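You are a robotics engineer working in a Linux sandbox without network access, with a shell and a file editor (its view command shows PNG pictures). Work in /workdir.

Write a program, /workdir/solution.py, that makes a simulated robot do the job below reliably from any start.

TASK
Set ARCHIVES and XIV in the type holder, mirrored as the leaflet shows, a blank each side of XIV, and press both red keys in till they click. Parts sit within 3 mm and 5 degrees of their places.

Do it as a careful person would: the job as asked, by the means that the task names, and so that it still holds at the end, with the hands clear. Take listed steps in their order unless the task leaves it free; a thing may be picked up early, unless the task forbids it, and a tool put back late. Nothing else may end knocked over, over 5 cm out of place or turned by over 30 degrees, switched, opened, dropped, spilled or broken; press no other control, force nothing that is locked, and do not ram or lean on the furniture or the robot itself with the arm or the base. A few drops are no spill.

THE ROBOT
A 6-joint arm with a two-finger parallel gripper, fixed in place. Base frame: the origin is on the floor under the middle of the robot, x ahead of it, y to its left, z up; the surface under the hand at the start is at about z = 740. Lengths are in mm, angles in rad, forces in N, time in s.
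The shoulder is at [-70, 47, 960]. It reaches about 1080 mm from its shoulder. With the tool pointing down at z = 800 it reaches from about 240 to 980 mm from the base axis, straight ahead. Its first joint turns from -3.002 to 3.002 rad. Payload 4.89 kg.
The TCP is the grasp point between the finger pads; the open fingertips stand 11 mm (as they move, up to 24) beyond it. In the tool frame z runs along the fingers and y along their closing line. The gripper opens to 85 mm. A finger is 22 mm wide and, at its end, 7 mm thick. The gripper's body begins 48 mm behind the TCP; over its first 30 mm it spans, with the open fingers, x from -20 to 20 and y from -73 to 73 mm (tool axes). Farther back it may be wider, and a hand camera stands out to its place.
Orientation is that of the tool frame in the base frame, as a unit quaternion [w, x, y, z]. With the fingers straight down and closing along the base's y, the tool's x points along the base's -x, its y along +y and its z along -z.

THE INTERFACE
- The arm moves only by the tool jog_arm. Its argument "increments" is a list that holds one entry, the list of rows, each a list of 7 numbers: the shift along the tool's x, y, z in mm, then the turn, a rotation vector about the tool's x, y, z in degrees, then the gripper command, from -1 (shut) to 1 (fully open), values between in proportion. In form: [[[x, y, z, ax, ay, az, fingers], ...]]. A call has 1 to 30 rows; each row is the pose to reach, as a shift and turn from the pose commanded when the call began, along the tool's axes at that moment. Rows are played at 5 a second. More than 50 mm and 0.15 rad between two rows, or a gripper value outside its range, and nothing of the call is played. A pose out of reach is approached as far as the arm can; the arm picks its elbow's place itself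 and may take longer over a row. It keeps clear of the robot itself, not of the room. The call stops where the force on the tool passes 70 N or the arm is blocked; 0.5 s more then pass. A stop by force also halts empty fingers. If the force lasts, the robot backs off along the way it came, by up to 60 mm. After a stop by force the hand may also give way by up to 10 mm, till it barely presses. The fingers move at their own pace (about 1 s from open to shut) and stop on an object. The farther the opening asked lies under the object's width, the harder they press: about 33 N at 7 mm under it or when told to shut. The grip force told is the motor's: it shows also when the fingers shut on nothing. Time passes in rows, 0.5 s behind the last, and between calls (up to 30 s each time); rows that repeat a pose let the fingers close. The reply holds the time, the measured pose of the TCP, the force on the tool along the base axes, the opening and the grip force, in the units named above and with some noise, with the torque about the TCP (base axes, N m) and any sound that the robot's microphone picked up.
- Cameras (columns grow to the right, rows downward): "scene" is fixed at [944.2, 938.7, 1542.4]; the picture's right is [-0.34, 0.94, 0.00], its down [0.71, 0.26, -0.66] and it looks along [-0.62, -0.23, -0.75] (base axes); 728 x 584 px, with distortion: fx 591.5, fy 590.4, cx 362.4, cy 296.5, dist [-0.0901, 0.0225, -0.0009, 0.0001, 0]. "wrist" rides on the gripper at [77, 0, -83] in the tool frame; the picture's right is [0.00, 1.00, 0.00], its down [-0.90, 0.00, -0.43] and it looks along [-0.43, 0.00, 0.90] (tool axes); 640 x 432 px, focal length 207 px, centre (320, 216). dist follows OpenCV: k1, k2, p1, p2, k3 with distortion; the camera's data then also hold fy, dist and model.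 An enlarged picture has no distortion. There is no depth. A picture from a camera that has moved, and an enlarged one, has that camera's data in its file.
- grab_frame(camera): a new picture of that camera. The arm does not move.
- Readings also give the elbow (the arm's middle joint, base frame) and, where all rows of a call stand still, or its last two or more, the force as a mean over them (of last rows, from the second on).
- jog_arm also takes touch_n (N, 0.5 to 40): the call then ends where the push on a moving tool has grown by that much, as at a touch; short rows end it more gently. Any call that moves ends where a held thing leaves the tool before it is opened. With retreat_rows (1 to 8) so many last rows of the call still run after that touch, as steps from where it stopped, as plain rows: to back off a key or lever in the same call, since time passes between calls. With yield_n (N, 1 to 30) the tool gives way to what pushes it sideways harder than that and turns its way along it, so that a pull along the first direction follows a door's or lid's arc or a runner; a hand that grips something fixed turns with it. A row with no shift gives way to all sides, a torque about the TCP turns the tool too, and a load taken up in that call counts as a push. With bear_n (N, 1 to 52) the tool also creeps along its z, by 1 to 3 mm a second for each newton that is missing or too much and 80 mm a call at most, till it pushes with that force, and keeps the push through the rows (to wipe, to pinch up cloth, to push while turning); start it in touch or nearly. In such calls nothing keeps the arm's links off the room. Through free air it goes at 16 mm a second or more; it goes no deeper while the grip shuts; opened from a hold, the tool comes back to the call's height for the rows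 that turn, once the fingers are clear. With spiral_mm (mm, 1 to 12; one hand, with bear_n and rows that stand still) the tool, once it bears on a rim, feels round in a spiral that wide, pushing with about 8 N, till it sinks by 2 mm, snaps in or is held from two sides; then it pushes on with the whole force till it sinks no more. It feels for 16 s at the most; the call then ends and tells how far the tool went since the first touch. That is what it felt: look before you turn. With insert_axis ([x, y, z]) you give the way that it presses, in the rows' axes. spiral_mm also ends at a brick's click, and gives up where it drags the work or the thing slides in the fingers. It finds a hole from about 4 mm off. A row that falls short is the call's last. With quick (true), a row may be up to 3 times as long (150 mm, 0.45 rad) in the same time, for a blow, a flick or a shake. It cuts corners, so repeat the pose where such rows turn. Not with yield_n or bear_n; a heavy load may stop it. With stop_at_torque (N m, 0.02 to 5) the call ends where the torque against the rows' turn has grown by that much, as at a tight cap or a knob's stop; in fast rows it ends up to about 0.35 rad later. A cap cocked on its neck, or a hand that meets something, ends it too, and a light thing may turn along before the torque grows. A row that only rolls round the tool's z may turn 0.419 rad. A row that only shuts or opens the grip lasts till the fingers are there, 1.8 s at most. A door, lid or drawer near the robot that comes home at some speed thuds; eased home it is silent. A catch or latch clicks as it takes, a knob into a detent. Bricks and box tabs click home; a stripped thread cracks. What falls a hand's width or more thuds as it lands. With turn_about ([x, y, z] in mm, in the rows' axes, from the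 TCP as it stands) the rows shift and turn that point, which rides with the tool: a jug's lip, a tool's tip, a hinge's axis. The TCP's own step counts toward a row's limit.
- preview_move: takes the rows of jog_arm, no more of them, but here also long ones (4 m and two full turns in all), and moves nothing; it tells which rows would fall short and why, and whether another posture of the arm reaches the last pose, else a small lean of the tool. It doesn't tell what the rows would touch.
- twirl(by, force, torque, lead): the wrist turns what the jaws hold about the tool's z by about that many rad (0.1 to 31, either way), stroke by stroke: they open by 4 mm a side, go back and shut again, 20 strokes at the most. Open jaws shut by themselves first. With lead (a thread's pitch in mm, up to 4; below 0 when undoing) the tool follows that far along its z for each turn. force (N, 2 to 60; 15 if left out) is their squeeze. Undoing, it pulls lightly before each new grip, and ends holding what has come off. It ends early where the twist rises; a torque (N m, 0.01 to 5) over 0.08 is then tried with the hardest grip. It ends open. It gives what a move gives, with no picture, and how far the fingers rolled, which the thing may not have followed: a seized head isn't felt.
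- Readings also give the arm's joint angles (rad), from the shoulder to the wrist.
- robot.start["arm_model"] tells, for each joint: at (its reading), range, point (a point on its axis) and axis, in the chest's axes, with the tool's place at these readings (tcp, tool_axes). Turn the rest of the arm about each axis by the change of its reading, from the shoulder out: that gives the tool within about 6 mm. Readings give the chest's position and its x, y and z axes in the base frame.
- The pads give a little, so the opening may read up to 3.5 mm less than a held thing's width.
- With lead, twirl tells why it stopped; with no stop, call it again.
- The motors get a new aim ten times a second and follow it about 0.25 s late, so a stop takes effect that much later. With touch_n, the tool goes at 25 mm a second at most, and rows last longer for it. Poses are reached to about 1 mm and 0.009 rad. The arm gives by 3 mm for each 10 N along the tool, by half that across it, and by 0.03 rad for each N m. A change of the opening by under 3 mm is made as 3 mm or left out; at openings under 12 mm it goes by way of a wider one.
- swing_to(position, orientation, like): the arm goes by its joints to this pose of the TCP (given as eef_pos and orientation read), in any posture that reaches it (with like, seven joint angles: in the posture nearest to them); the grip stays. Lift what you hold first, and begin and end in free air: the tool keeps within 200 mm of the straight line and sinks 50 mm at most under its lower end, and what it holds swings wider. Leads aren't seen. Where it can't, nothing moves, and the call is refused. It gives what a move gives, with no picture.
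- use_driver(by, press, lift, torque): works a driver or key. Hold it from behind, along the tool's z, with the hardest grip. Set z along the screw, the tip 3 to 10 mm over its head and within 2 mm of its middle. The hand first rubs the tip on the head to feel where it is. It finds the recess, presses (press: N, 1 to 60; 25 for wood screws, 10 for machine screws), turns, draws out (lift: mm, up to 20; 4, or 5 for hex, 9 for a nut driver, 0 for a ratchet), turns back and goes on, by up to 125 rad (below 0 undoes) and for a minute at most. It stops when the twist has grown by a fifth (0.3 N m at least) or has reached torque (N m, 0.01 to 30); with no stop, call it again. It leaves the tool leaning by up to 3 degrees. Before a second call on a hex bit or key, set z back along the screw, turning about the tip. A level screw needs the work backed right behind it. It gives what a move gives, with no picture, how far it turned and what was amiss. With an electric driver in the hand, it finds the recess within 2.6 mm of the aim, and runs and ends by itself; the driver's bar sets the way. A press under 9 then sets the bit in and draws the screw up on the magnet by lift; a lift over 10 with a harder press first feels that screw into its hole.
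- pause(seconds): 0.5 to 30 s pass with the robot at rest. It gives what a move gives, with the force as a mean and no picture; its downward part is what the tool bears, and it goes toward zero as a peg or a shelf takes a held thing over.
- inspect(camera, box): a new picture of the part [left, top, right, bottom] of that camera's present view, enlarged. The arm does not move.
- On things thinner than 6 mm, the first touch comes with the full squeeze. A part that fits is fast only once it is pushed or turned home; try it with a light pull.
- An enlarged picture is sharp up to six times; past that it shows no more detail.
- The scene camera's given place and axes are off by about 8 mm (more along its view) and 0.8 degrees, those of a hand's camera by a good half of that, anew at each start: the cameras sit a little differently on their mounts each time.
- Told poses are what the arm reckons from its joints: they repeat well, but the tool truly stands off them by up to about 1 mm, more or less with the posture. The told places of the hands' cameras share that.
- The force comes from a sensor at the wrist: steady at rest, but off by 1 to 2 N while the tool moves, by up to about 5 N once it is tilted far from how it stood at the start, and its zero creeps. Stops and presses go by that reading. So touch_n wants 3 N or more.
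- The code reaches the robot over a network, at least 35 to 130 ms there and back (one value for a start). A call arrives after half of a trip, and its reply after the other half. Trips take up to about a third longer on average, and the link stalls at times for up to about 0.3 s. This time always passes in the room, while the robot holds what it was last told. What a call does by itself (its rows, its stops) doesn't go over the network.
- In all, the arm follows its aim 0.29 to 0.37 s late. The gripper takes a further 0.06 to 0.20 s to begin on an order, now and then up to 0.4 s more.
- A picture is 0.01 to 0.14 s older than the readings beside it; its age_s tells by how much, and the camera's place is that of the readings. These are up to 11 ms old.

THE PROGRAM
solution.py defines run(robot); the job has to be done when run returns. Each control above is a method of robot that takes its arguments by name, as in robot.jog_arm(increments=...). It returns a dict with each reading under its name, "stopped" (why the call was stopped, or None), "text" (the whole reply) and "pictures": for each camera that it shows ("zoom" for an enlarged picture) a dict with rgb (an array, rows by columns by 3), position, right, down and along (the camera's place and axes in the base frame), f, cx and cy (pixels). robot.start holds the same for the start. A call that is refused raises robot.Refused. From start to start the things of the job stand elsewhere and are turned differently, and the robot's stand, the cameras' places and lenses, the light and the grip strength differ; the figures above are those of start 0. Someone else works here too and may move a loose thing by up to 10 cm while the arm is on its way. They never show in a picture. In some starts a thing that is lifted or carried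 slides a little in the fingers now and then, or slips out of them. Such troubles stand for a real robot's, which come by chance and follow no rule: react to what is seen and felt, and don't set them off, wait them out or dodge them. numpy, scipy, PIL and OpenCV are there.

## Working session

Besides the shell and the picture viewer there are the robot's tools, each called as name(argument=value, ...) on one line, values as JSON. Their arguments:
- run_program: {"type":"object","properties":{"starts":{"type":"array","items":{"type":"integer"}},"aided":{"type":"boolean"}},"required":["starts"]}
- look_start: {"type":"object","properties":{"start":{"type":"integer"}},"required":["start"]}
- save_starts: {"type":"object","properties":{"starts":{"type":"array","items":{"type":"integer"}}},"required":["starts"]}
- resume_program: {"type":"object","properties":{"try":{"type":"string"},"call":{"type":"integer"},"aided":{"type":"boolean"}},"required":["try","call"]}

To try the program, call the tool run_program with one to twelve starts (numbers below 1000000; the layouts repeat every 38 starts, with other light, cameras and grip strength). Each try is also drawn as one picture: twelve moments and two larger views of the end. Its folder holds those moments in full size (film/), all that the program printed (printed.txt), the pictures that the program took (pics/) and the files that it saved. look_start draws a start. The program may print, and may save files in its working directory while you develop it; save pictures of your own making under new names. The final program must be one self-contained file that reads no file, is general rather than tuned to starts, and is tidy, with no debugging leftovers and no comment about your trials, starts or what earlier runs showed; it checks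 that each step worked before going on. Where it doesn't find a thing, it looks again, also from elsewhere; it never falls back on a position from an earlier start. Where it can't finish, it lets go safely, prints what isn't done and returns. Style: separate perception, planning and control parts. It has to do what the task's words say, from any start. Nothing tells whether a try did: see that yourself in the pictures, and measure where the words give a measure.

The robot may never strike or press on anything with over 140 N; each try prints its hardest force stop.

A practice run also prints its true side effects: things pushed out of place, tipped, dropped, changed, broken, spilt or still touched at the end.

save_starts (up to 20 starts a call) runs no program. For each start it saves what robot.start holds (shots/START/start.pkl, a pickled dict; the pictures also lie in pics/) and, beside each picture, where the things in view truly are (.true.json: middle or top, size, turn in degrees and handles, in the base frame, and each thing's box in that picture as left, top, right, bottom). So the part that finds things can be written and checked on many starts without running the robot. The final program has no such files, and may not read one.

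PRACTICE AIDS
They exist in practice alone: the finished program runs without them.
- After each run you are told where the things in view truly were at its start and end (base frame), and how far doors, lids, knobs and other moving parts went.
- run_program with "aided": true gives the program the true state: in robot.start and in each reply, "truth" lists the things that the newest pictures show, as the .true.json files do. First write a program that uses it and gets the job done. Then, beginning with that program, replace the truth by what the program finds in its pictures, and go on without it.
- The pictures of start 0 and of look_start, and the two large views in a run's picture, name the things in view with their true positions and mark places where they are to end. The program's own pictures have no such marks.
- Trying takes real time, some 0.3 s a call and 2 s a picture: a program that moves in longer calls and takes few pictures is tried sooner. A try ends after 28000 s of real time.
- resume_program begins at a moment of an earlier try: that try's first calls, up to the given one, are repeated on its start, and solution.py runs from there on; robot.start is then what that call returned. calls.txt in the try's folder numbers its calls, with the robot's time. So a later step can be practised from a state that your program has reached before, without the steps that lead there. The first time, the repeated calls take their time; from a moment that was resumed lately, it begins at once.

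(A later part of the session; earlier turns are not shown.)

```bash
cd /workdir/dev && cat src/e_arm.py
```

```text
# =================================================================================================
# Planning: the bench, the arm and the room between them
# =================================================================================================

MARGIN, AMPLE_ROOM = 3.0, 15.0


class Trouble(Exception):
    """A step did not work out."""


@dataclass
class Bench:
    """What is known to stand on the table, and the transfers that have gone wrong."""
    holder: np.ndarray = None
    leaflet: np.ndarray = None
    trays: list = field(default_factory=list)
    clutter: list = field(default_factory=list)
    parts: list = field(default_factory=list)
    seated: dict = field(default_factory=dict)
    failures: list = field(default_factory=list)

    def loose(self):
        return [part for part in self.parts if part not in self.seated.values()]

    def move_holder(self, pose):
        for part in self.parts:
            if self.over_holder(part.position):
                part.pose = pose @ inverse(self.holder) @ part.pose
        self.holder = pose

    def missing(self):
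        """The kinds of the job's parts that are not known to be anywhere."""
        return list((WANTED - Counter(part.kind for part in self.parts)).elements())

    def place_of(self, slot):
        return self.holder @ place_in_line(*slot)

    def in_place(self, part, slot):
        distance, angle = misfit(part.kind, part.pose, self.place_of(slot))
        return part.kind == kind_at(slot) and distance < 2.7 and angle < np.radians(4)

    def unseat(self, slot):
        """A line is set from its closed end, so a slot takes all later ones with it."""
        for index in range(slot[1], len(LINES[slot[0]])):
            self.seated.pop((slot[0], index), None)

    def over_holder(self, point, margin=0):
        return in_rectangle(apply(inverse(self.holder), point), *HOLDER_SIZE[:2] / 2 + margin)

    def floor_at(self, point):
        """The height at which a loose part rests here."""
        if self.over_holder(point):
            return TABLE_Z + HOLDER_SIZE[2]
        for tray in self.trays:
            if in_rectangle(apply(inverse(tray), point), *TRAY_SIZE[:2] / 2):
                return TABLE_Z + TRAY_FLOOR
        return TABLE_Z

    def floors_at(self, point):
        """All heights at which a fallen part may rest here; on the holder there are several."""
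        floor = self.floor_at(point)
        if not self.over_holder(point):
            return [floor]
        return [floor, floor - CHANNEL_DEPTH, floor - CHANNEL_DEPTH + SIZE["A"][2]]

    def supports_on_holder(self, x):
        """Points on which a fallen part may rest, on the third of the holder round x."""
        cells = (grid(39, 54, 3) + (x, 0, 0)).reshape(-1, 3)
        in_channel = abs(abs(cells[:, 1]) - CHANNEL_Y[0]) < CHANNEL_WIDTH / 4
        return apply(self.holder, np.vstack([cells, cells[in_channel] - CHANNEL_DEPTH * UP]))

    def tall_boxes(self):
        return self.clutter + ([] if self.leaflet is None else leaflet_boxes(self.leaflet))

    def part_boxes(self, without=None):
        return [part.box() for part in self.parts if part is not without]

    def blockers(self, without=None):
        """What may hide a part from the camera."""
        return self.tall_boxes() + self.part_boxes(without) + holder_boxes(self.holder)[1:]

    def obstacles(self, without=None):
        boxes = [box.grown(MARGIN) for box in self.tall_boxes()] + self.part_boxes(without)
        return boxes + holder_boxes(self.holder) + sum(map(tray_boxes, self.trays), [])


def clearance(centres, radii, boxes, floor=TABLE_Z, enough=AMPLE_ROOM):
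    """The least room, up to `enough`, that each row of spheres has from the floor and the boxes."""
    least = np.minimum((centres[..., 2] - radii - floor).min(axis=-1), enough)
    low = centres.min(axis=0) - (radii + enough)[:, None]
    high = centres.max(axis=0) + (radii + enough)[:, None]
    for box in boxes:
        extent = abs(box.pose[:3, :3]) @ box.half
        near = ((box.pose[:3, 3] + extent > low) & (box.pose[:3, 3] - extent < high)).all(axis=1)
        if near.any():
            least = np.minimum(least, (box.distance(centres[:, near]) - radii[near]).min(axis=-1))
    return least


@lru_cache(256)
def finger_spheres(narrow, wide):
    """Spheres (x, y, z, radius) in the tool frame round fingers that move between two gaps."""
    tip, edge, outer = fingertip_z(narrow), PAD_WIDTH / 2, wide / 2 + PAD_THICKNESS
    outline = ([(x, tip) for x in np.linspace(-edge, edge, 5)]
               + [(x, tip - back) for x in (-edge, edge) for back in (4, 8, 12, 16, 21)])
    one = [(x, y, z, 1.0) for x, z in outline for y in np.linspace(narrow / 2, outer, 3)]
    for x in (-1, 1):
        one += [(5 * x, outer, tip - 22, 8), (5 * x, outer + 3, tip - 34, 11),
                (8 * x, outer + 10, tip - 50, 16)]
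    return np.concatenate([one, np.multiply(one, (1, -1, 1, 1))])


# The gripper's links and body, its plug and the camera on its bracket.
HAND_SPHERES = np.array([(0, 42, -50, 25), (0, -42, -50, 25), (0, 48, -68, 28), (0, -48, -68, 28),
                         (0, 0, -68, 26), (0, 0, -105, 43), (0, 0, -145, 45), (-48, 0, -110, 26),
                         (55, 0, -112, 20), (84, 0, -97, 30)], float)


def placed(poses, spheres):
    """Centres and radii of spheres that ride with each of some poses."""
    return spheres[..., :3] @ poses[:, :3, :3].swapaxes(1, 2) + poses[:, None, :3, 3], spheres[..., 3]


class Kinematics:
    """The arm with its elbow up. Joints: base, shoulder, elbow, wrist pitch, yaw and roll."""
    UPPER_ARM, FOREARM, SIDESTEP, WRIST, HAND = 425.0, 392.0, 134.0, 100.0, 242.0
    LOW = np.array([-2.9, -1.5, 0.35, -1.0, 0.45, -2.93])
    HIGH = np.array([2.9, 1.85, 2.6, 4.6, 2.7, 2.93])

    def __init__(self, base):
        self.base = np.array(base, float)

    @staticmethod
    def _plane(turn):
        """The level axes along and across the plane in which the arm bends."""
        cos, sin = np.cos(turn), np.sin(turn)
        return np.stack([cos, sin, 0 * cos], axis=-1), np.stack([-sin, cos, 0 * cos], axis=-1)

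    def joints(self, tools):
        """Joint angles for a stack of tool poses, and whether they lie well inside the ranges."""
        x, z = tools[:, :3, 0], tools[:, :3, 2]
        centre = tools[:, :3, 3] - self.HAND * z - self.base
        radius = np.maximum(np.hypot(centre[:, 0], centre[:, 1]), self.SIDESTEP)
        turn = np.arctan2(centre[:, 1], centre[:, 0]) - np.arcsin(self.SIDESTEP / radius)
        out, side = self._plane(turn)
        link = unit(np.cross(z, side))
        wrist = centre - self.WRIST * link
        far, high = dot(wrist, out), wrist[:, 2]
        cos = np.clip((far ** 2 + high ** 2 - self.UPPER_ARM ** 2 - self.FOREARM ** 2)
                      / (2 * self.UPPER_ARM * self.FOREARM), -1, 1)
        elbow = np.arccos(cos)
        shoulder = np.arctan2(far, high) - np.arctan2(self.FOREARM * np.sin(elbow),
                                                      self.UPPER_ARM + self.FOREARM * cos)
        joints = np.stack([turn, shoulder, elbow,
                           shoulder + elbow + np.arctan2(link[:, 2], dot(link, out)),
                           np.arccos(np.clip(dot(z, side), -1, 1)),
                           np.arctan2(-dot(x, np.cross(z, link)), -dot(x, link))], axis=-1)
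        return joints, ((joints > self.LOW) & (joints < self.HIGH)).all(axis=-1)

    def _chain(self, joints):
        out, side = self._plane(joints[:, 0])
        _, shoulder, bend, pitch, yaw, roll = joints.T[..., None]
        elbow = self.base + self.UPPER_ARM * (np.sin(shoulder) * out + np.cos(shoulder) * UP)
        wrist = elbow + self.FOREARM * (np.sin(shoulder + bend) * out + np.cos(shoulder + bend) * UP)
        link = np.cos(pitch - shoulder - bend) * out + np.sin(pitch - shoulder - bend) * UP
        z = np.cos(yaw) * side + np.sin(yaw) * np.cross(side, link)
        x = -np.cos(roll) * link - np.sin(roll) * np.cross(z, link)
        return side, elbow, wrist, wrist + self.SIDESTEP * side + self.WRIST * link, link, x, z

    def tools(self, joints):
        """Tool poses for a stack of joint angles."""
        *_, centre, _, x, z = self._chain(joints)
        tools = np.tile(np.eye(4), (len(joints), 1, 1))
        tools[:, :3] = np.stack([x, np.cross(z, x), z, centre + self.HAND * z], axis=-1)
        return tools

    def spheres(self, joints):
        """Centres and radii of spheres round the arm's links, for a stack of joint angles."""
        side, elbow, wrist, centre, link, _, z = self._chain(joints)
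        along = unit(wrist - elbow)
        keel = wrist + 36 * np.cross(side, along)
        links = [((self.base + elbow) / 2 + 138 * side, elbow + 138 * side, 50, 8),
                 (elbow + 138 * side, elbow + 138 * side, 86, 1),
                 (elbow + 7 * side, elbow + 90 * side, 72, 3),
                 (elbow + 7 * side, wrist + 7 * side, 39, 20),
                 (keel - 76 * along - 24 * side, keel + 24 * along - 24 * side, 21, 6),
                 (keel - 76 * along + 14 * side, keel + 24 * along + 14 * side, 21, 6),
                 (wrist - 25 * side, wrist + 100 * side, 42, 6),
                 (wrist + self.SIDESTEP * side, centre, 58, 4),
                 (centre, centre + 80 * z, 41, 4)]
        centres = [start + share * (end - start) for start, end, _, count in links
                   for share in np.linspace(0, 1, count)]
        return np.stack(centres, axis=1), np.repeat(*np.array([row[2:] for row in links]).T)

    def room(self, joints, boxes):
        """The clearance of the arm and the hand's body."""
        return np.minimum(clearance(*self.spheres(joints), boxes),
                          clearance(*placed(self.tools(joints), HAND_SPHERES), boxes))


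# =================================================================================================
# Planning: ways and looks
# =================================================================================================

ROW_SHIFT, ROW_TURN = 42.0, 0.13
CRUISE_FLOOR = TABLE_Z + 44.0


def plan_way(arm, start, tool, boxes, riders):
    """Tool poses, a row apart, from some joint angles to a pose; `riders` are spheres on the tool.

    The joints move evenly, in an arc as high as is needed, and the hand rolls early or late.
    """
    end = arm.joints(tool[None])[0][0]
    share = np.linspace(0, 1, 81)
    arc = np.sin(np.pi * share) ** 0.6
    best_room, best = -np.inf, None
    for lift, roll in itertools.product((0, .03, .06, .1, .16, .24, .35), (1, 0.4, 2.5)):
        joints = start + np.outer(share, end - start) + np.outer(arc, [0, -lift, 0, -lift, 0, 0])
        joints[:, 5] = start[5] + (end[5] - start[5]) * (1 - (1 - share) ** (1 / roll) if roll < 1
                                                         else share ** roll)
        room = np.minimum(arm.room(joints, boxes),
                          clearance(*placed(arm.tools(joints), riders), boxes, CRUISE_FLOOR))
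        spare = (room - np.minimum(np.interp(share, (0, 1), room[[0, -1]]) - 2, 5)).min()
        if spare > best_room:
            best_room, best = spare, joints
        if spare >= 0:
            break
    if best_room < -4:
        raise Trouble("there is no free way for the arm")
    tools = arm.tools(best)
    turns = Rotation.from_matrix(tools[:-1, :3, :3].swapaxes(1, 2) @ tools[1:, :3, :3]).magnitude()
    shifts = np.linalg.norm(np.diff(tools[:, :3, 3], axis=0), axis=1)
    rows = np.r_[0, np.cumsum(np.maximum(shifts / ROW_SHIFT, turns / ROW_TURN) + 1e-6)]
    marks = np.linspace(0, rows[-1], int(np.ceil(rows[-1])) + 1)[1:]
    return arm.tools(np.column_stack([np.interp(marks, rows, joint) for joint in best.T]))


def tilted(azimuth, tilt):
    """The rotation that tips the vertical towards a compass direction."""
    return rotation_by(tilt * np.array([-np.sin(azimuth), np.cos(azimuth), 0]))


def plan_look(arm, start, bench, target, distance, slant=np.eye(3), heading=None):
    """The tool pose from which the hand's camera best sees a point, clear of the fingers.

    The camera is wanted along the z axis of `slant`, and on the side `heading` of the hand.
    """
    past_fingers = rotation_by([np.pi, 0, 0]) @ rotation_by([0, np.radians(8), 0])
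    leans = [(0, 0)] + list(itertools.product(np.radians(np.arange(0, 360, 45)),
                                              np.radians([10, 20, 30, 42])))
    tools, costs = [], []
    for (azimuth, tilt), yaw in itertools.product(leans, np.radians(np.arange(0, 360, 30))):
        sight = slant @ tilted(azimuth, tilt)
        rotation = sight @ rotation_by(yaw * UP) @ past_fingers
        tools.append(pose_of(target + distance * sight[:, 2] - rotation @ CAMERA_PLACE, rotation))
        costs.append(8 * tilt + (0 if heading is None else -4 * np.cos(yaw - heading)))
    tools = np.array(tools)
    joints, usable = arm.joints(tools)
    boxes = bench.obstacles()
    usable &= arm.room(joints, boxes) > 8
    usable &= clearance(*placed(tools, finger_spheres(FULL_GAP, FULL_GAP)), boxes, CRUISE_FLOOR) > 4
    for box in bench.tall_boxes():
        usable &= ~box.hides(target, apply_each(tools, CAMERA_PLACE))
    if not usable.any():
        raise Trouble("the camera cannot be brought there")
    costs = np.where(usable, costs + 0.5 * abs(joints - start).max(axis=1), np.inf)
    return tools[costs.argmin()]


def apply_each(poses, point):
    return poses[:, :3, :3] @ point + poses[:, :3, 3]
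```

```bash
cd /workdir/dev && cat src/f_grasp.py src/g_control.py
```

```text
# =================================================================================================
# Planning: grasps and regrasps
# =================================================================================================

APPROACH_PLAY = 7.0
HOVER = 42.0
SLIDE_IN = 3.0
REGRASP_COST, SKEW_COST, TILT_COST, FAILURE_COST = 5.0, 3.0, 2.5, 1.0
MOST_LEAN_CAMERA_UP, MOST_LEAN_CAMERA_DOWN, MOST_LEAN_TO_SET = np.radians([56, 36, 46])
TILT_IN_CHANNEL = np.radians(2.5)
POINTING_DOWN = rotation_by([np.pi, 0, 0])


@dataclass
class Grasps:
    """Tool poses in a part's frame, with the width gripped and a cost for a poor hold."""
    tools: np.ndarray
    widths: np.ndarray
    costs: np.ndarray
    square: bool = True

    def some(self, index):
        return Grasps(self.tools[index], self.widths[index], self.costs[index], self.square)


def body_cells(kind, step):
    """Points that fill a part's body."""
    axes = [np.arange(step / 2 - half, half, step) for half in SIZE[kind] / 2]
    cells = np.stack(np.meshgrid(*axes), axis=-1).reshape(-1, 3)
    return cells[spatial.Delaunay(body_corners(kind)).find_simplex(cells) >= 0]


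@lru_cache(None)
def square_grasps(kind):
    """Grasps across each axis of a part, from all round, at the depths that its supports allow."""
    half, cells = SIZE[kind] / 2, body_cells(kind, 1.0)
    leans = [0, 10, 20, 28, 35, 45, 55, 62, 70, 80]
    rows = []
    for axis, angle in itertools.product(range(3), np.add.outer([0, 90, 180, 270], leans).ravel()):
        if axis == 2 and kind in GLYPHS:
            continue
        y, width = np.eye(3)[axis], SIZE[kind][axis]
        z = rotation_by(np.radians(angle) * y) @ np.roll(y, 1)
        x = np.cross(y, z)
        face = cells[cells[:, axis] > half[axis] - 1.5]
        across, along = face @ x, face @ z
        stops = [(i, spare) for i in range(3) if abs(z[i]) > 0.5 for spare in (2.5, 7.0)]
        stops += [(2, CHANNEL_DEPTH + 2)] if z[2] < -0.5 else []
        sides = np.outer((-1, 1), (1.5, 3, 5, 7, 9, 11, 13, 15)).ravel()
        for (i, spare), side in itertools.product(stops, (0, *sides)):
            lean = x[i] * np.sign(z[i])
            depth = (half[i] - spare - side * lean - PAD_WIDTH / 2 * abs(lean)) / abs(z[i])
            under = (abs(across - side) < PAD_WIDTH / 2) & (along < depth)
            under &= along > depth - PAD_LENGTH
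            if under.sum() < 45 or along.min() < depth - PAD_LENGTH - 12:
                continue
            cost = 150 / under.sum() + (abs(across[under].mean()) + abs(side)) / 12
            position = side * x + (depth - fingertip_z(width)) * z
            rows += [(pose_of(position, np.column_stack([way * x, way * y, z])), width, cost)
                     for way in (-1, 1)]
    return Grasps(*map(np.array, zip(*rows)))


def skew_grasps(part):
    """Grasps that meet a part askew; they serve to fetch it from where no square one has room."""
    cells, size = body_cells(part.kind, 2.5), SIZE[part.kind]
    rows = []
    for yaw, lean, skew in itertools.product(np.radians(np.arange(0, 360, 8)),
                                             np.radians(np.arange(-32, 56, 8)),
                                             np.radians([-14, -7, 0, 7, 14])):
        rotation = rotation_by(yaw * UP) @ POINTING_DOWN @ rotation_by([0, -lean, 0])
        rotation = rotation @ rotation_by([skew, 0, 0])
        local = part.pose[:3, :3].T @ rotation
        miss, width = np.arccos(min(abs(local[:, 1]).max(), 1)), np.ceil(abs(local[:, 1]) @ size)
        if miss > np.radians(28):
            continue
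        x, y, z = (cells @ local).T
        drop = abs(rotation[2, :2]) @ (PAD_WIDTH / 2, (width + APPROACH_PLAY) / 2 + PAD_THICKNESS)
        for spare, side in itertools.product((2, 7, 12, 16), (-11, -6, 0, 6, 11)):
            depth = half_height(part.kind, part.pose) - spare - drop + side * rotation[2, 0]
            depth /= -rotation[2, 2]
            under = (abs(x - side) < PAD_WIDTH / 2) & (z < depth)
            hold = min(under[y < y.min() / 2].mean(), under[y > y.max() / 2].mean())
            if hold > 0.12:
                rows.append((pose_of(local @ (side, 0, depth - fingertip_z(width)), local), width,
                             SKEW_COST + 0.6 / hold + 4 * miss))
    return Grasps(*map(np.array, zip(*rows)), square=False)


def wary(grasps, kind, bench):
    """The grasps, made dearer for each time that one from the same direction has failed."""
    alike = [np.einsum("nij,ij->n", grasps.tools[:, :3, :3], failure.grasp[:3, :3]) > 2.9
             for failure in bench.failures if failure.part.kind == kind]
    return replace(grasps, costs=grasps.costs + FAILURE_COST * sum(alike))


def backed_off(tools, distance=HOVER):
    return tools @ pose_of((0, 0, -distance))


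def posture_costs(arm, tools, boxes):
    """The cost of working at each tool pose and of coming to it; infinite where there is no room."""
    stages = [arm.joints(stage) for stage in (tools, backed_off(tools), shifted(tools, HOVER * UP))]
    index = np.flatnonzero(np.all([usable for _, usable in stages], axis=0))
    costs = np.full(len(tools), np.inf)
    if len(index):
        room = np.min([arm.room(joints[index], boxes) for joints, _ in stages], axis=0)
        stretch = np.maximum(0.6 - stages[0][0][index, 2], 0)
        tight = 8 * (1 - room / AMPLE_ROOM) ** 2 + 3 * np.maximum(MARGIN - room, 0)
        costs[index] = np.where(room > -MARGIN, tight + 3 * stretch, np.inf)
    return costs


def grasp_costs(arm, grasps, pose, boxes, setting=False):
    """The cost of each grasp with the part at a pose; infinite where the grasp is not possible."""
    tools = pose @ grasps.tools
    lean = np.arctan2(tools[:, 2, 0], -tools[:, 2, 2])
    possible = (abs(tools[:, 2, 1]) < 0.3) & (lean > -MOST_LEAN_CAMERA_DOWN)
    possible &= lean < (MOST_LEAN_TO_SET if setting else MOST_LEAN_CAMERA_UP)
    possible[possible] = arm.joints(tools[possible])[1]
    fingers = np.zeros(len(tools))
    for width in np.unique(grasps.widths[possible]):
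        same = possible & (grasps.widths == width)
        spheres = finger_spheres(width, width + APPROACH_PLAY)
        fingers[same] = clearance(*placed(tools[same], spheres), boxes, enough=2.0)
    costs = (np.where(lean > 0, 6, 20) if setting else 2) * lean ** 2 + (2 - fingers) / 2
    costs[fingers <= 0] = np.inf
    costs[fingers > 0] += posture_costs(arm, tools[fingers > 0], boxes)
    return costs


def work_spots(arm, bench, part, count=6):
    """Roomy places among the trays and the holder where a part can be put down and taken anew."""
    corners = np.concatenate([box.corners() for tray in bench.trays for box in tray_boxes(tray)]
                             + [box.corners() for box in holder_boxes(bench.holder)])
    cells = (grid(500, 500, 15) + (*bench.holder[:2, 3], TABLE_Z + 8)).reshape(-1, 3)
    cells = cells[spatial.Delaunay(corners[:, :2]).find_simplex(cells[:, :2]) >= 0]
    things = bench.tall_boxes() + bench.part_boxes(part) + holder_boxes(bench.holder)
    room = np.min([box.distance(cells) for box in things], axis=0)
    for rim in (box for tray in bench.trays for box in tray_boxes(tray)[1:]):
        room[rim.distance(cells) < SIZE[part.kind].max() / 2 + 16] = 0
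    merit = np.minimum(room, 90) - 0.4 * np.maximum(np.hypot(*(cells - arm.base)[:, :2].T) - 780, 0)
    merit[room < SIZE[part.kind].max() / 2 + 20] = -np.inf
    spots = []
    while len(spots) < count and np.isfinite(merit.max()):
        spots.append(cells[merit.argmax()])
        merit[np.linalg.norm(cells - spots[-1], axis=1) < 60] = -np.inf
    return spots


@dataclass
class Transfer:
    """One pick and put: the tool in the part's frame, the width gripped, and where the part goes."""
    part: Part
    grasp: np.ndarray
    width: float
    target: np.ndarray
    cost: float
    final: bool
    square: bool

    def as_grasps(self):
        return Grasps(self.grasp[None], np.array([self.width]), np.zeros(1), self.square)

    def fits(self, gap):
        """Whether the fingers' gap is that of this grip; the pads may turn a skew part."""
        return (self.width if self.square else SIZE[self.part.kind].min()) - 3 < gap < self.width + 2


def has_room(arm, bench, transfer):
    """Whether the hand, holding the part as it does, can still bring it to its target."""
    boxes = [box.grown(-1) for box in bench.obstacles()]
    return np.isfinite(grasp_costs(arm, transfer.as_grasps(), transfer.target, boxes)[0])


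def resting_places(arm, bench, part, faces):
    """Poses of a part at the work spots, lying on each of some faces and turned all round."""
    return [resting_pose(part.kind, rotation_by(yaw * UP) @ resting_rotations()[face], spot,
                         bench.floor_at(spot))
            for spot in work_spots(arm, bench, part) for face in faces
            for yaw in np.radians(np.arange(0, 360, 30))]


def entry_shift(kind):
    """A part is lowered short of its place and then slid home; a key has its tapered nose."""
    return np.array([0.0 if kind == "key" else -SLIDE_IN, 0, 0])


def final_poses(arm, grasps, kind, place, boxes):
    """Poses in which a part may be let go in its place, and the cost of each grasp at each.

    The channel's play allows a little tilt, which helps at the end of the arm's reach.
    """
    poses, table = [], []
    for turn in (0, np.pi) if kind in SAME_BOTH_WAYS else (0,):
        for tilt, lift in ((0, 0.0), (-1, 1.0), (1, 1.0), (-2, 3.0), (2, 3.0)):
            rotation = rotation_by([tilt * TILT_IN_CHANNEL, 0, 0]) @ rotation_by(turn * UP)
            home, entry = (place @ pose_of(shift + lift * UP, rotation)
                           for shift in (0, entry_shift(kind)))
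            poses.append(home)
            table.append(np.maximum(*(grasp_costs(arm, grasps, pose, boxes, setting=True)
                                      for pose in (home, entry))) + TILT_COST * tilt ** 2)
    return poses, table


def cheapest(part, grasps, targets, totals, goals=0):
    """The transfer with the least total in a table of targets by grasps; goals come first."""
    target, grasp = np.unravel_index(totals.argmin(), totals.shape)
    return Transfer(part, grasps.tools[grasp], grasps.widths[grasp], targets[target],
                    totals.min(), target < goals, grasps.square)


def grasps_from_here(arm, bench, part):
    """The square grasps, and if all are poor the best skew ones, costed for the part as it lies."""
    def costed(grasps):
        costs = grasp_costs(arm, grasps, part.pose, bench.obstacles(without=part))
        return wary(replace(grasps, costs=grasps.costs + costs), part.kind, bench)

    square = costed(square_grasps(part.kind))
    if square.costs.min() < SKEW_COST + 4:
        return [square]
    skew = costed(skew_grasps(part))
    return [square, skew.some(np.argsort(skew.costs)[:40])]


def plan_transfer(arm, bench, part, place):
    """The first transfer of the cheapest way to bring a part to its place, or None.

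    Where no one grasp suits both ends, the way leads over work spots, where the part is regrasped.
    """
    grasps, boxes = wary(square_grasps(part.kind), part.kind, bench), bench.obstacles(without=part)
    here, *skews = choices = grasps_from_here(arm, bench, part)
    targets, table = final_poses(arm, grasps, part.kind, place, boxes)
    goals = len(targets)
    floor_cost = min(choice.costs.min() for choice in choices) + np.min(table)
    if np.isinf(floor_cost):
        return None
    # Work spots are tried with the part upright or as it lies; only then on its other faces.
    first = {0, face_down(part.pose)}
    for faces, good_enough in (((), floor_cost + REGRASP_COST + 1), (first, np.inf),
                               (set(range(6)) - first, np.inf)):
        for target in resting_places(arm, bench, part, sorted(faces)) if faces else ():
            targets.append(target)
            table.append(grasp_costs(arm, grasps, target, boxes))
        costs = np.array(table)
        to_go = np.r_[np.zeros(goals), np.full(len(targets) - goals, np.inf)]
        for _ in range(3):
            onward = (costs + to_go[:, None]).min(axis=0)
            to_go[goals:] = (costs[goals:] + grasps.costs + onward).min(axis=1) + REGRASP_COST
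        plans = [cheapest(part, here, targets, here.costs + costs + to_go[:, None], goals)]
        for skew in skews if len(targets) > goals else ():
            there = [grasp_costs(arm, skew, target, boxes) for target in targets[goals:]]
            plans.append(cheapest(part, skew, targets[goals:],
                                  skew.costs + there + to_go[goals:, None]))
        best = min(plans, key=lambda plan: plan.cost)
        if best.cost < good_enough:
            return best
    return None


def plan_aside(arm, bench, part, held=None):
    """The cheapest transfer of a part to any work spot, or None; `held` is a grasp already made."""
    boxes = bench.obstacles(without=part)
    choices = [held] if held else grasps_from_here(arm, bench, part)
    for faces in ([face_down(part.pose)], range(6)):
        targets = resting_places(arm, bench, part, faces)
        plans = [cheapest(part, grasps, targets, grasps.costs + [
            grasp_costs(arm, grasps, target, boxes) for target in targets])
            for grasps in choices if targets]
        plans = [plan for plan in plans if np.isfinite(plan.cost)]
        if plans:
            return min(plans, key=lambda plan: plan.cost)
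    return None


def plan_step(arm, bench, slot):
    """The next transfer towards filling a slot, or None.

    Parts that have landed on the holder go first; a part that is hemmed in gets room made for it.
    """
    def best(plans):
        return min(filter(None, plans), key=lambda plan: plan.cost, default=None)

    def to_slot(parts):
        return best(plan_transfer(arm, bench, part, bench.place_of(slot))
                    for part in parts if part.kind == kind_at(slot))

    def aside(parts):
        return next(filter(None, (plan_aside(arm, bench, part) for part in parts)), None)

    loose = [part for part in bench.loose() if part.kind in WANTED]
    strays = [part for part in loose if bench.over_holder(part.position, 8)]
    neighbours = [other for part in loose if part.kind == kind_at(slot) for other in loose
                  if other is not part and part.box().distance(other.position) < 35]
    return ((to_slot(strays) if len(strays) == 1 else None) or aside(strays)
            or to_slot(loose) or aside(neighbours))


def plan_press(arm, start, bench, key):
    """The tool pose in which the shut fingers rest with their lowest edge on a key's top."""
    top = apply(key.pose, SIZE["key"][2] / 2 * UP)
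    tools, costs = [], []
    for yaw, lean in itertools.product(np.radians(np.arange(0, 360, 15)),
                                       np.radians([0, 8, -8, 16, -16, 24, -24, 32, -32])):
        rotation = rotation_by(yaw * UP) @ POINTING_DOWN @ rotation_by([0, -lean, 0])
        edge = (-np.sign(rotation[2, 0].round(3)) * PAD_WIDTH / 2, 0, fingertip_z(0))
        tools.append(pose_of(top - rotation @ edge, rotation))
        costs.append(6 * abs(lean))
    tools = np.array(tools)
    costs += posture_costs(arm, tools, bench.obstacles())
    costs += 0.1 * abs(arm.joints(tools)[0] - start).max(axis=1)
    if np.isinf(costs.min()):
        raise Trouble("the key is out of reach")
    return tools[costs.argmin()]


# =================================================================================================
# Control: the hand
# =================================================================================================

ROWS_PER_CALL = 22
PAD_OVERLAP = 2.6  # The pads cover the edges of what they hold, so these are not relied on.


class Hand:
    """Moves the arm and the fingers, listens, and takes the pictures."""

    def __init__(self, robot):
        self.robot, self.reading = robot, robot.start
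        self.arm = Kinematics(np.add(robot.start["chest position"],
                                     robot.start["arm_model"]["point"][0]))
        self.told_mount = pose_of(CAMERA_PLACE, rotation_by([0, -CAMERA_PITCH, 0])
                                  @ rotation_by(np.pi / 2 * UP))
        self.mount = self.told_mount
        self.frame = View(robot.start["pictures"]["wrist"])
        self.gap_asked = FULL_GAP
        self.held = None
        self.clicks = 0

    @property
    def tool(self):
        turn = Rotation.from_quat(np.roll(self.reading["orientation"], -1))
        return pose_of(self.reading["eef_pos"], turn.as_matrix())

    @property
    def joints(self):
        return np.delete(self.reading["joint angles"], 2)

    @property
    def gap(self):
        return self.reading["finger_gap"]

    @property
    def upward_force(self):
        return self.reading["force"][2]

    def held_boxes(self, tool):
        """The box of the part between the fingers, if there is one, with the tool at a pose."""
        if self.held is None:
            return []
        return [Box(tool @ inverse(self.held.grasp), SIZE[self.held.part.kind] / 2 + 1)]

    def play(self, poses, hold=0, **guards):
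        """Go through poses that lie a row apart; tells whether nothing stopped the arm."""
        for first in range(0, len(poses), ROWS_PER_CALL):
            steps = inverse(self.tool) @ np.array(poses[first:first + ROWS_PER_CALL])
            turns = Rotation.from_matrix(steps[:, :3, :3]).as_rotvec(degrees=True)
            rows = [[*row, 2 * self.gap_asked / FULL_GAP - 1]
                    for row in np.hstack([steps[:, :3, 3], turns]).tolist()]
            rows += rows[-1:] * hold if first + ROWS_PER_CALL >= len(poses) else []
            try:
                self.reading = self.robot.jog_arm(increments=[rows], **guards)
            except self.robot.Refused as refusal:
                raise Trouble(f"a move was refused: {refusal}") from refusal
            self.clicks += bool(re.search("heard:.*(snap|click)", self.reading["text"]))
            if self.reading["stopped"]:
                return False
        return True

    def line(self, pose, step=ROW_SHIFT, hold=0, **guards):
        """Go straight to a pose, `step` mm a row; tells whether nothing stopped the arm."""
        start = self.tool
        turn = Rotation.from_matrix(pose[:3, :3] @ start[:3, :3].T).as_rotvec()
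        twist = np.r_[pose[:3, 3] - start[:3, 3], turn]
        count = int(max(np.linalg.norm(twist[:3]) / step, np.linalg.norm(turn) / ROW_TURN)) + 1
        return self.play([nudged(start, twist * (i + 1) / count) for i in range(count)],
                         hold, **guards)

    def feel(self, pose, step=5, force=4):
        """Go straight to a pose as far as nothing is met; gives the distance that is left."""
        for _ in range(2):  # The force is noisy while the tool moves, so a touch is tried twice.
            self.line(pose, step, hold=1, touch_n=force)
            left = offset(self.tool, pose)[0]
            if left < 2.5:
                break
        return left

    def travel(self, pose, boxes, hold=1):
        """Go to a pose through free air."""
        riders = finger_spheres(*sorted((self.gap, self.gap if self.held else self.gap_asked)))
        for box in self.held_boxes(np.eye(4)):
            riders = np.vstack([riders, np.column_stack([box.corners(), np.zeros(8)])])
        arrived = self.play(plan_way(self.arm, self.joints, pose, boxes, riders), hold)
        if arrived and offset(self.tool, pose)[0] > 3:
            arrived = offset(self.tool, pose)[0] < 40 and self.line(pose, hold=hold)
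        if not arrived or offset(self.tool, pose)[0] > 8:
            raise Trouble("the arm was stopped on its way")

    def set_gap(self, gap):
        self.gap_asked = float(np.clip(gap, 0, FULL_GAP))
        self.play([self.tool])

    def let_go(self):
        """Open shut fingers a little and, if they are down among the parts, draw them back."""
        self.held = None
        if self.gap_asked < self.gap - 1:
            self.set_gap(self.gap + APPROACH_PLAY)
        if apply(self.tool, (0, 0, fingertip_z(self.gap)))[2] < CRUISE_FLOOR:
            self.line(backed_off(self.tool), step=15, hold=1)

    def press_down(self, touch, most_travel, most_force):
        """Press on what the fingers meet at a pose till it clicks; tells whether it did."""
        clicks = self.clicks
        self.feel(shifted(touch, -3 * UP), step=3)
        zero, depth, step = self.upward_force, 0, 3
        while (self.clicks == clicks and self.upward_force - zero < most_force
               and touch[2, 3] - self.tool[2, 3] < most_travel and depth < 60):
            # The arm gives under the load, so each step adds to the force rather than the depth.
            self.line(shifted(self.tool, -step * UP), step=1.2, hold=2)
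            depth += step
        self.line(shifted(self.tool, (depth + HOVER) * UP), step=10, hold=1)
        return self.clicks > clicks

    def scene_view(self):
        return View(self.robot.grab_frame(camera="scene")["pictures"]["scene"])

    def view(self, points=None):
        """A picture from the hand's camera, enlarged to what holds the points."""
        if points is None:
            picture = self.robot.grab_frame(camera="wrist")["pictures"]["wrist"]
        else:
            self.frame.camera, size = self.tool @ self.mount, self.frame.size
            pixels = np.clip(self.frame.project(points), 0, size)
            low, high = pixels.min(axis=0), pixels.max(axis=0)
            extent = size * max(((high - low) / size).max(), 1 / 6)
            corner = np.clip((low + high - extent) / 2, 0, size - extent)
            box = np.round(np.r_[corner, corner + extent]).astype(int).tolist()
            picture = self.robot.inspect(camera="wrist", box=box)["pictures"]["zoom"]
        view = View(picture)
        view.tool = pose_of(self.tool[:3, 3], (view.camera @ inverse(self.told_mount))[:3, :3])
        view.camera = view.tool @ self.mount
        view.hand = hand_boxes(view.tool, self.gap - (PAD_OVERLAP if self.held else 0))
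        return view
```

```bash
cd /workdir/dev && cat src/h_survey.py
```

```text
# =================================================================================================
# Control: looking
# =================================================================================================

LOOK_ROUND_Z, SCAN_DISTANCE, CLOSE_DISTANCE = 1110.0, 260.0, 165.0
MOST_VAIN_SEARCHES = 2


def cube_corners(point, half):
    return Box(pose_of(point), np.full(3, float(half))).corners()


class Survey:
    """Takes the hand's camera round the table and keeps the bench up to date."""

    def __init__(self, hand):
        self.hand, self.bench = hand, Bench()
        self.vain_searches = Counter()

    def look(self, target, distance, slant=np.eye(3), heading=None):
        """Aim the camera at a point; tells whether it could be brought there."""
        hand = self.hand
        try:
            pose = plan_look(hand.arm, hand.joints, self.bench, target, distance, slant, heading)
            hand.travel(pose, self.bench.obstacles(), hold=2)
        except Trouble:
            return False
        if hand.held is None and hand.gap_asked < FULL_GAP:
            hand.set_gap(FULL_GAP)
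        return True

    def look_round(self, point, height=LOOK_ROUND_Z):
        """Wide views to three sides, from high over a point."""
        hand, base = self.hand, self.hand.arm.base * (1, 1, 0)
        out = point * (1, 1, 0) - base
        above = base + unit(out) * np.clip(np.linalg.norm(out) - 60, 400, 750) + height * UP
        joints = hand.arm.joints(pose_of(above, POINTING_DOWN)[None])[0]
        views = []
        for joints[0, 5] in (0.1, 1.4, 2.6):
            hand.travel(hand.arm.tools(joints)[0], self.bench.tall_boxes())
            views.append(hand.view())
        return views

    def find_bench(self):
        """Find the holder, calibrate the camera on it, and find what stands round it."""
        hand, bench = self.hand, self.bench
        scene = hand.scene_view()
        guesses = [scene.middle_at(TABLE_Z), hand.tool[:3, 3]]
        seen = find_holder([scene], guesses[0], 600)
        if hand.tool[2, 3] > TABLE_Z + 200:
            hand.line(shifted(hand.tool, max(LOOK_ROUND_Z - hand.tool[2, 3], 0) * UP))
        for guess in ([] if seen is None else [seen[:3, 3]]) + guesses:
            views = self.look_round(guess)
            holder = find_holder(views, guess, 400)
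            if holder is not None:
                break
        else:
            raise Trouble("the holder is not to be seen")
        bench.holder, middle = holder, holder[:3, 3]
        if np.linalg.norm((middle - guess)[:2]) > 120:
            views = self.look_round(middle)
        self.find_furniture(views)
        for aside in (-180, 180):
            if bench.leaflet is None or len(bench.trays) < 2:
                views += self.look_round(middle + aside * unit(np.cross(UP, middle)))
                self.find_furniture(views)
        self.calibrate(views)
        self.find_furniture(views)

    def find_furniture(self, views):
        bench, middle = self.bench, self.bench.holder[:3, 3]
        leaflet = None if bench.leaflet is None else find_leaflet(views, bench.leaflet[:3, 3], 20)
        leaflet = find_leaflet(views, middle, 450) if leaflet is None else leaflet
        bench.leaflet = bench.leaflet if leaflet is None else leaflet
        bench.clutter = find_hampers(views, middle, 760, [])
        bench.trays = max(find_trays(views, middle, 520, bench.blockers()), bench.trays, key=len)

    def check_furniture(self):
        """Look round once more; if a tray has been moved, the loose parts have to be found anew."""
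        bench, trays = self.bench, self.bench.trays
        self.find_furniture(self.look_round(bench.holder[:3, 3]))
        if any(all(offset(tray, old)[0] > 12 for old in trays) for tray in bench.trays):
            bench.parts = list(bench.seated.values())

    def view_holder(self):
        return self.hand.view(Box(self.bench.holder, HOLDER_SIZE / 2 + 15).corners())

    def calibrate(self, views):
        hand, bench = self.hand, self.bench
        close, outward = [], hand.joints[0]
        for roll, aside in ((2.3, 0), (1.15, 70), (0, 0), (-1.15, -70), (-2.3, 0)):
            heading = outward + np.pi - roll
            target = bench.holder[:3, 3] + rotation_by(heading * UP) @ (0, aside, 0)
            if self.look(target, 220 if aside else CLOSE_DISTANCE, heading=heading):
                close.append(self.view_holder())
        mount, holder = hand.mount, bench.holder
        for _ in range(3):
            mount, holder, agreeing = calibrate_mount(mount, holder, close + views)
            if agreeing > 0.8:
                hand.mount, bench.holder = mount, holder
                return
        raise Trouble("the views of the holder do not agree")

    def sight_holder(self, view):
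        """Whether the holder is still where it was; its pose is taken anew."""
        bench = self.bench
        blockers = bench.part_boxes() + self.hand.held_boxes(view.tool)
        # A close view may show hardly any edge across the channels, so that shift is held stiff.
        free = freedoms([(0, 0.25), (1, 20), (2, 4)], [(2, 20)], bench.holder[:3, :3])
        pose, share = fit_pose(holder_edges(), bench.holder, [view], free, WIDE_REACH, blockers)
        if share < 0.4 or offset(pose, bench.holder)[0] > 4:
            return False
        bench.move_holder(pose)
        return True

    def find_holder_again(self):
        """Look for the holder from above, in and round its last place."""
        hand, bench, edges = self.hand, self.bench, holder_edges()
        for heading in yaw_of(hand.tool) + np.array([0, 2.1, -2.1]):
            if not self.look(bench.holder[:3, 3], SCAN_DISTANCE, heading=heading):
                continue
            view = hand.view(box_between(bench.holder, (-200, -160, 0), (200, 160, 0)).corners())
            held = hand.held_boxes(hand.tool)
            guesses = [bench.holder, find_holder([view], bench.holder[:3, 3], 260, held)]
            fits = [fit_holder(guess, view, FLAT, held) for guess in guesses
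                    if guess is not None and offset(guess, bench.holder)[1] < np.pi / 2]
            bench.move_holder(max(fits, key=lambda fit: edge_evidence(edges, fit, [view], held)))
            if self.sight_holder(self.view_holder()):
                return
        raise Trouble("the holder is not to be seen")

    def confirm(self, part, views):
        """Whether a part is still about where it was; its pose is taken anew."""
        found = find_again(part, views, self.bench.blockers(without=part))
        if found:
            part.pose = found.pose
        return found is not None

    def scan(self, point, thorough=False):
        """Look down on the table round a point and bring the loose parts there up to date."""
        hand, bench = self.hand, self.bench
        point = np.array([*point[:2], TABLE_Z + 20])
        if not self.look(point, SCAN_DISTANCE, heading=yaw_of(hand.tool) + 2 if thorough else None):
            return
        frame = level_pose(point, yaw_of(hand.tool))
        views = [hand.view(apply(frame, grid(105, 115, 105).reshape(-1, 3) + (x, y, 0)))
                 for x, y in itertools.product((-80, 80), (-90, 90))]
        fixed = bench.tall_boxes() + [part.box().grown(2) for part in bench.seated.values()]
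        for part in bench.loose():
            showing = [view for view in views if view.shows(part.box().corners(), fixed).all()]
            if showing and not self.confirm(part, showing):
                bench.parts.remove(part)
        letters = [letter for view in views for letter in find_letters(view, bench.floor_at, fixed)]
        for letter in sorted(letters, key=lambda part: -part.evidence):
            if self.is_new(letter.position) and not bench.over_holder(letter.position, 8):
                bench.parts.append(letter)
        for material in ("red", "brass", "steel"):
            self.examine_patches(views, material, 0.3 if thorough else 0.5)

    def is_new(self, point):
        return all(part.box().distance(point) > 2 for part in self.bench.parts)

    def sought(self):
        """The kinds of the missing parts that are not yet given up."""
        return sorted({kind for kind in self.bench.missing()
                       if self.vain_searches[kind] < MOST_VAIN_SEARCHES})

    def kinds_missing(self, material):
        """What an unknown part of a material may be; brass may also be a spare letter."""
        kinds = {kind for kind in self.sought() if material_of(kind) == material}
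        if kinds and material == "brass":
            kinds |= set(GLYPHS) - set(WANTED) - {part.kind for part in self.bench.parts}
        return sorted(kinds)

    def examine_patches(self, views, material, least):
        """Examine the strongest unexplained patches of a material while such parts are missing."""
        if not self.kinds_missing(material):
            return
        bench, visited = self.bench, []
        known = bench.tall_boxes() + [box.grown(2) for box in bench.part_boxes()]
        patches = [patch for view in views
                   for patch in find_patches(view, material, bench.floor_at, known)]
        for strength, middle in sorted(patches, key=lambda patch: -patch[0]):
            fresh = self.is_new(middle) and all(np.linalg.norm(middle - at) > 16 for at in visited)
            if fresh and strength > least and len(visited) < 4 and self.kinds_missing(material):
                visited.append(middle)
                self.examine(middle, self.kinds_missing(material))

    def examine(self, point, kinds):
        """Look at an unknown part from several sides, till it is clear what and how it lies."""
        bench, views, part = self.bench, [], None
        for view in self.views_round(point, 38):
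            views.append(view)
            if len(views) > 1:
                part, lead = identify(kinds, views, point, bench.floors_at(point), bench.blockers())
                if lead > 12 and part.share > 0.6:
                    break
        if part:
            self.accept(part, views)

    def views_round(self, point, half):
        """Yields slanting views of the cube round a point, from up to four sides."""
        inward = np.arctan2(*(self.hand.arm.base - point)[1::-1])
        for azimuth in inward + np.array([-1.0, 1.0, 2.5, -2.5]):
            if self.look(point, CLOSE_DISTANCE, tilted(azimuth, 0.55)):
                yield self.hand.view(cube_corners(point, half))

    def accept(self, part, views):
        """Put a fitted part on the bench if it is credible; the holder's own lines can mimic one."""
        bench = self.bench
        plain = part.evidence > 28 or not bench.over_holder(part.position)
        if (plain and part.share > 0.52 and convincing(part, views, bench.blockers())
                and self.is_new(part.position)):
            bench.parts.append(part)

    def search(self, near):
        """Scan one place after another, nearest to a point first, while parts are missing."""
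        bench = self.bench
        homes = np.array([pose[:3, 3] for pose in (*bench.trays, bench.holder)])
        cells = grid(800, 800, 200).reshape(-1, 3) + near
        around = cells[spatial.distance.cdist(cells[:, :2], homes[:, :2]).min(axis=1) < 260]
        homes, around = (sorted(places, key=lambda place: np.linalg.norm(place - near))
                         for places in (homes, around))
        for places, thorough in ((homes, False), ([near, *homes], True), (around, False)):
            for place in places:
                if self.sought():
                    self.scan(place, thorough)
        if self.sought():
            self.search_holder()
        self.vain_searches.update(self.sought())

    def search_holder(self):
        """Look for fallen parts that have the colour of what they lie on: type, or the holder."""
        bench = self.bench
        for slot in self.proofread(bench.seated):
            if self.sought():
                self.examine(bench.place_of(slot)[:3, 3] + SIZE["A"][2] * UP, self.sought())
        fits = []
        for x in (-72, 0, 72) if "blank" in self.sought() else ():
            views = list(self.views_round(apply(bench.holder, (x, 0, 0)), 60))
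            if len(views) > 1:
                blank = find_blank_by_edges(views, bench.supports_on_holder(x), bench.blockers())
                fits.append((blank, views))
        if fits:
            self.accept(*max(fits, key=lambda fit: fit[0].evidence))

    def sight_seated(self, slot, view):
        """Whether a view shows a slot's part in its place."""
        part = self.bench.seated[slot]
        return self.confirm(part, [view]) and self.bench.in_place(part, slot)

    def proofread(self, slots):
        """Look at seated parts from several sides; gives the slots where they are not in place."""
        bench, doubtful = self.bench, sorted(slots)
        self.find_holder_again()
        for turn in np.radians([90, -90, 0, 180]):
            heading = yaw_of(bench.holder) + turn
            if not doubtful or not self.look(bench.holder[:3, 3], 200, heading=heading):
                continue
            self.sight_holder(self.view_holder())
            for end in (-107, 107):
                here = [slot for slot in doubtful if place_in_line(*slot)[0, 3] * end > 0]
                if here:
                    half = box_between(bench.holder, (-end / 6, -45, 0), (end, 45, 18))
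                    view = self.hand.view(half.corners())
                    doubtful = [slot for slot in doubtful
                                if slot not in here or not self.sight_seated(slot, view)]
        return doubtful
```

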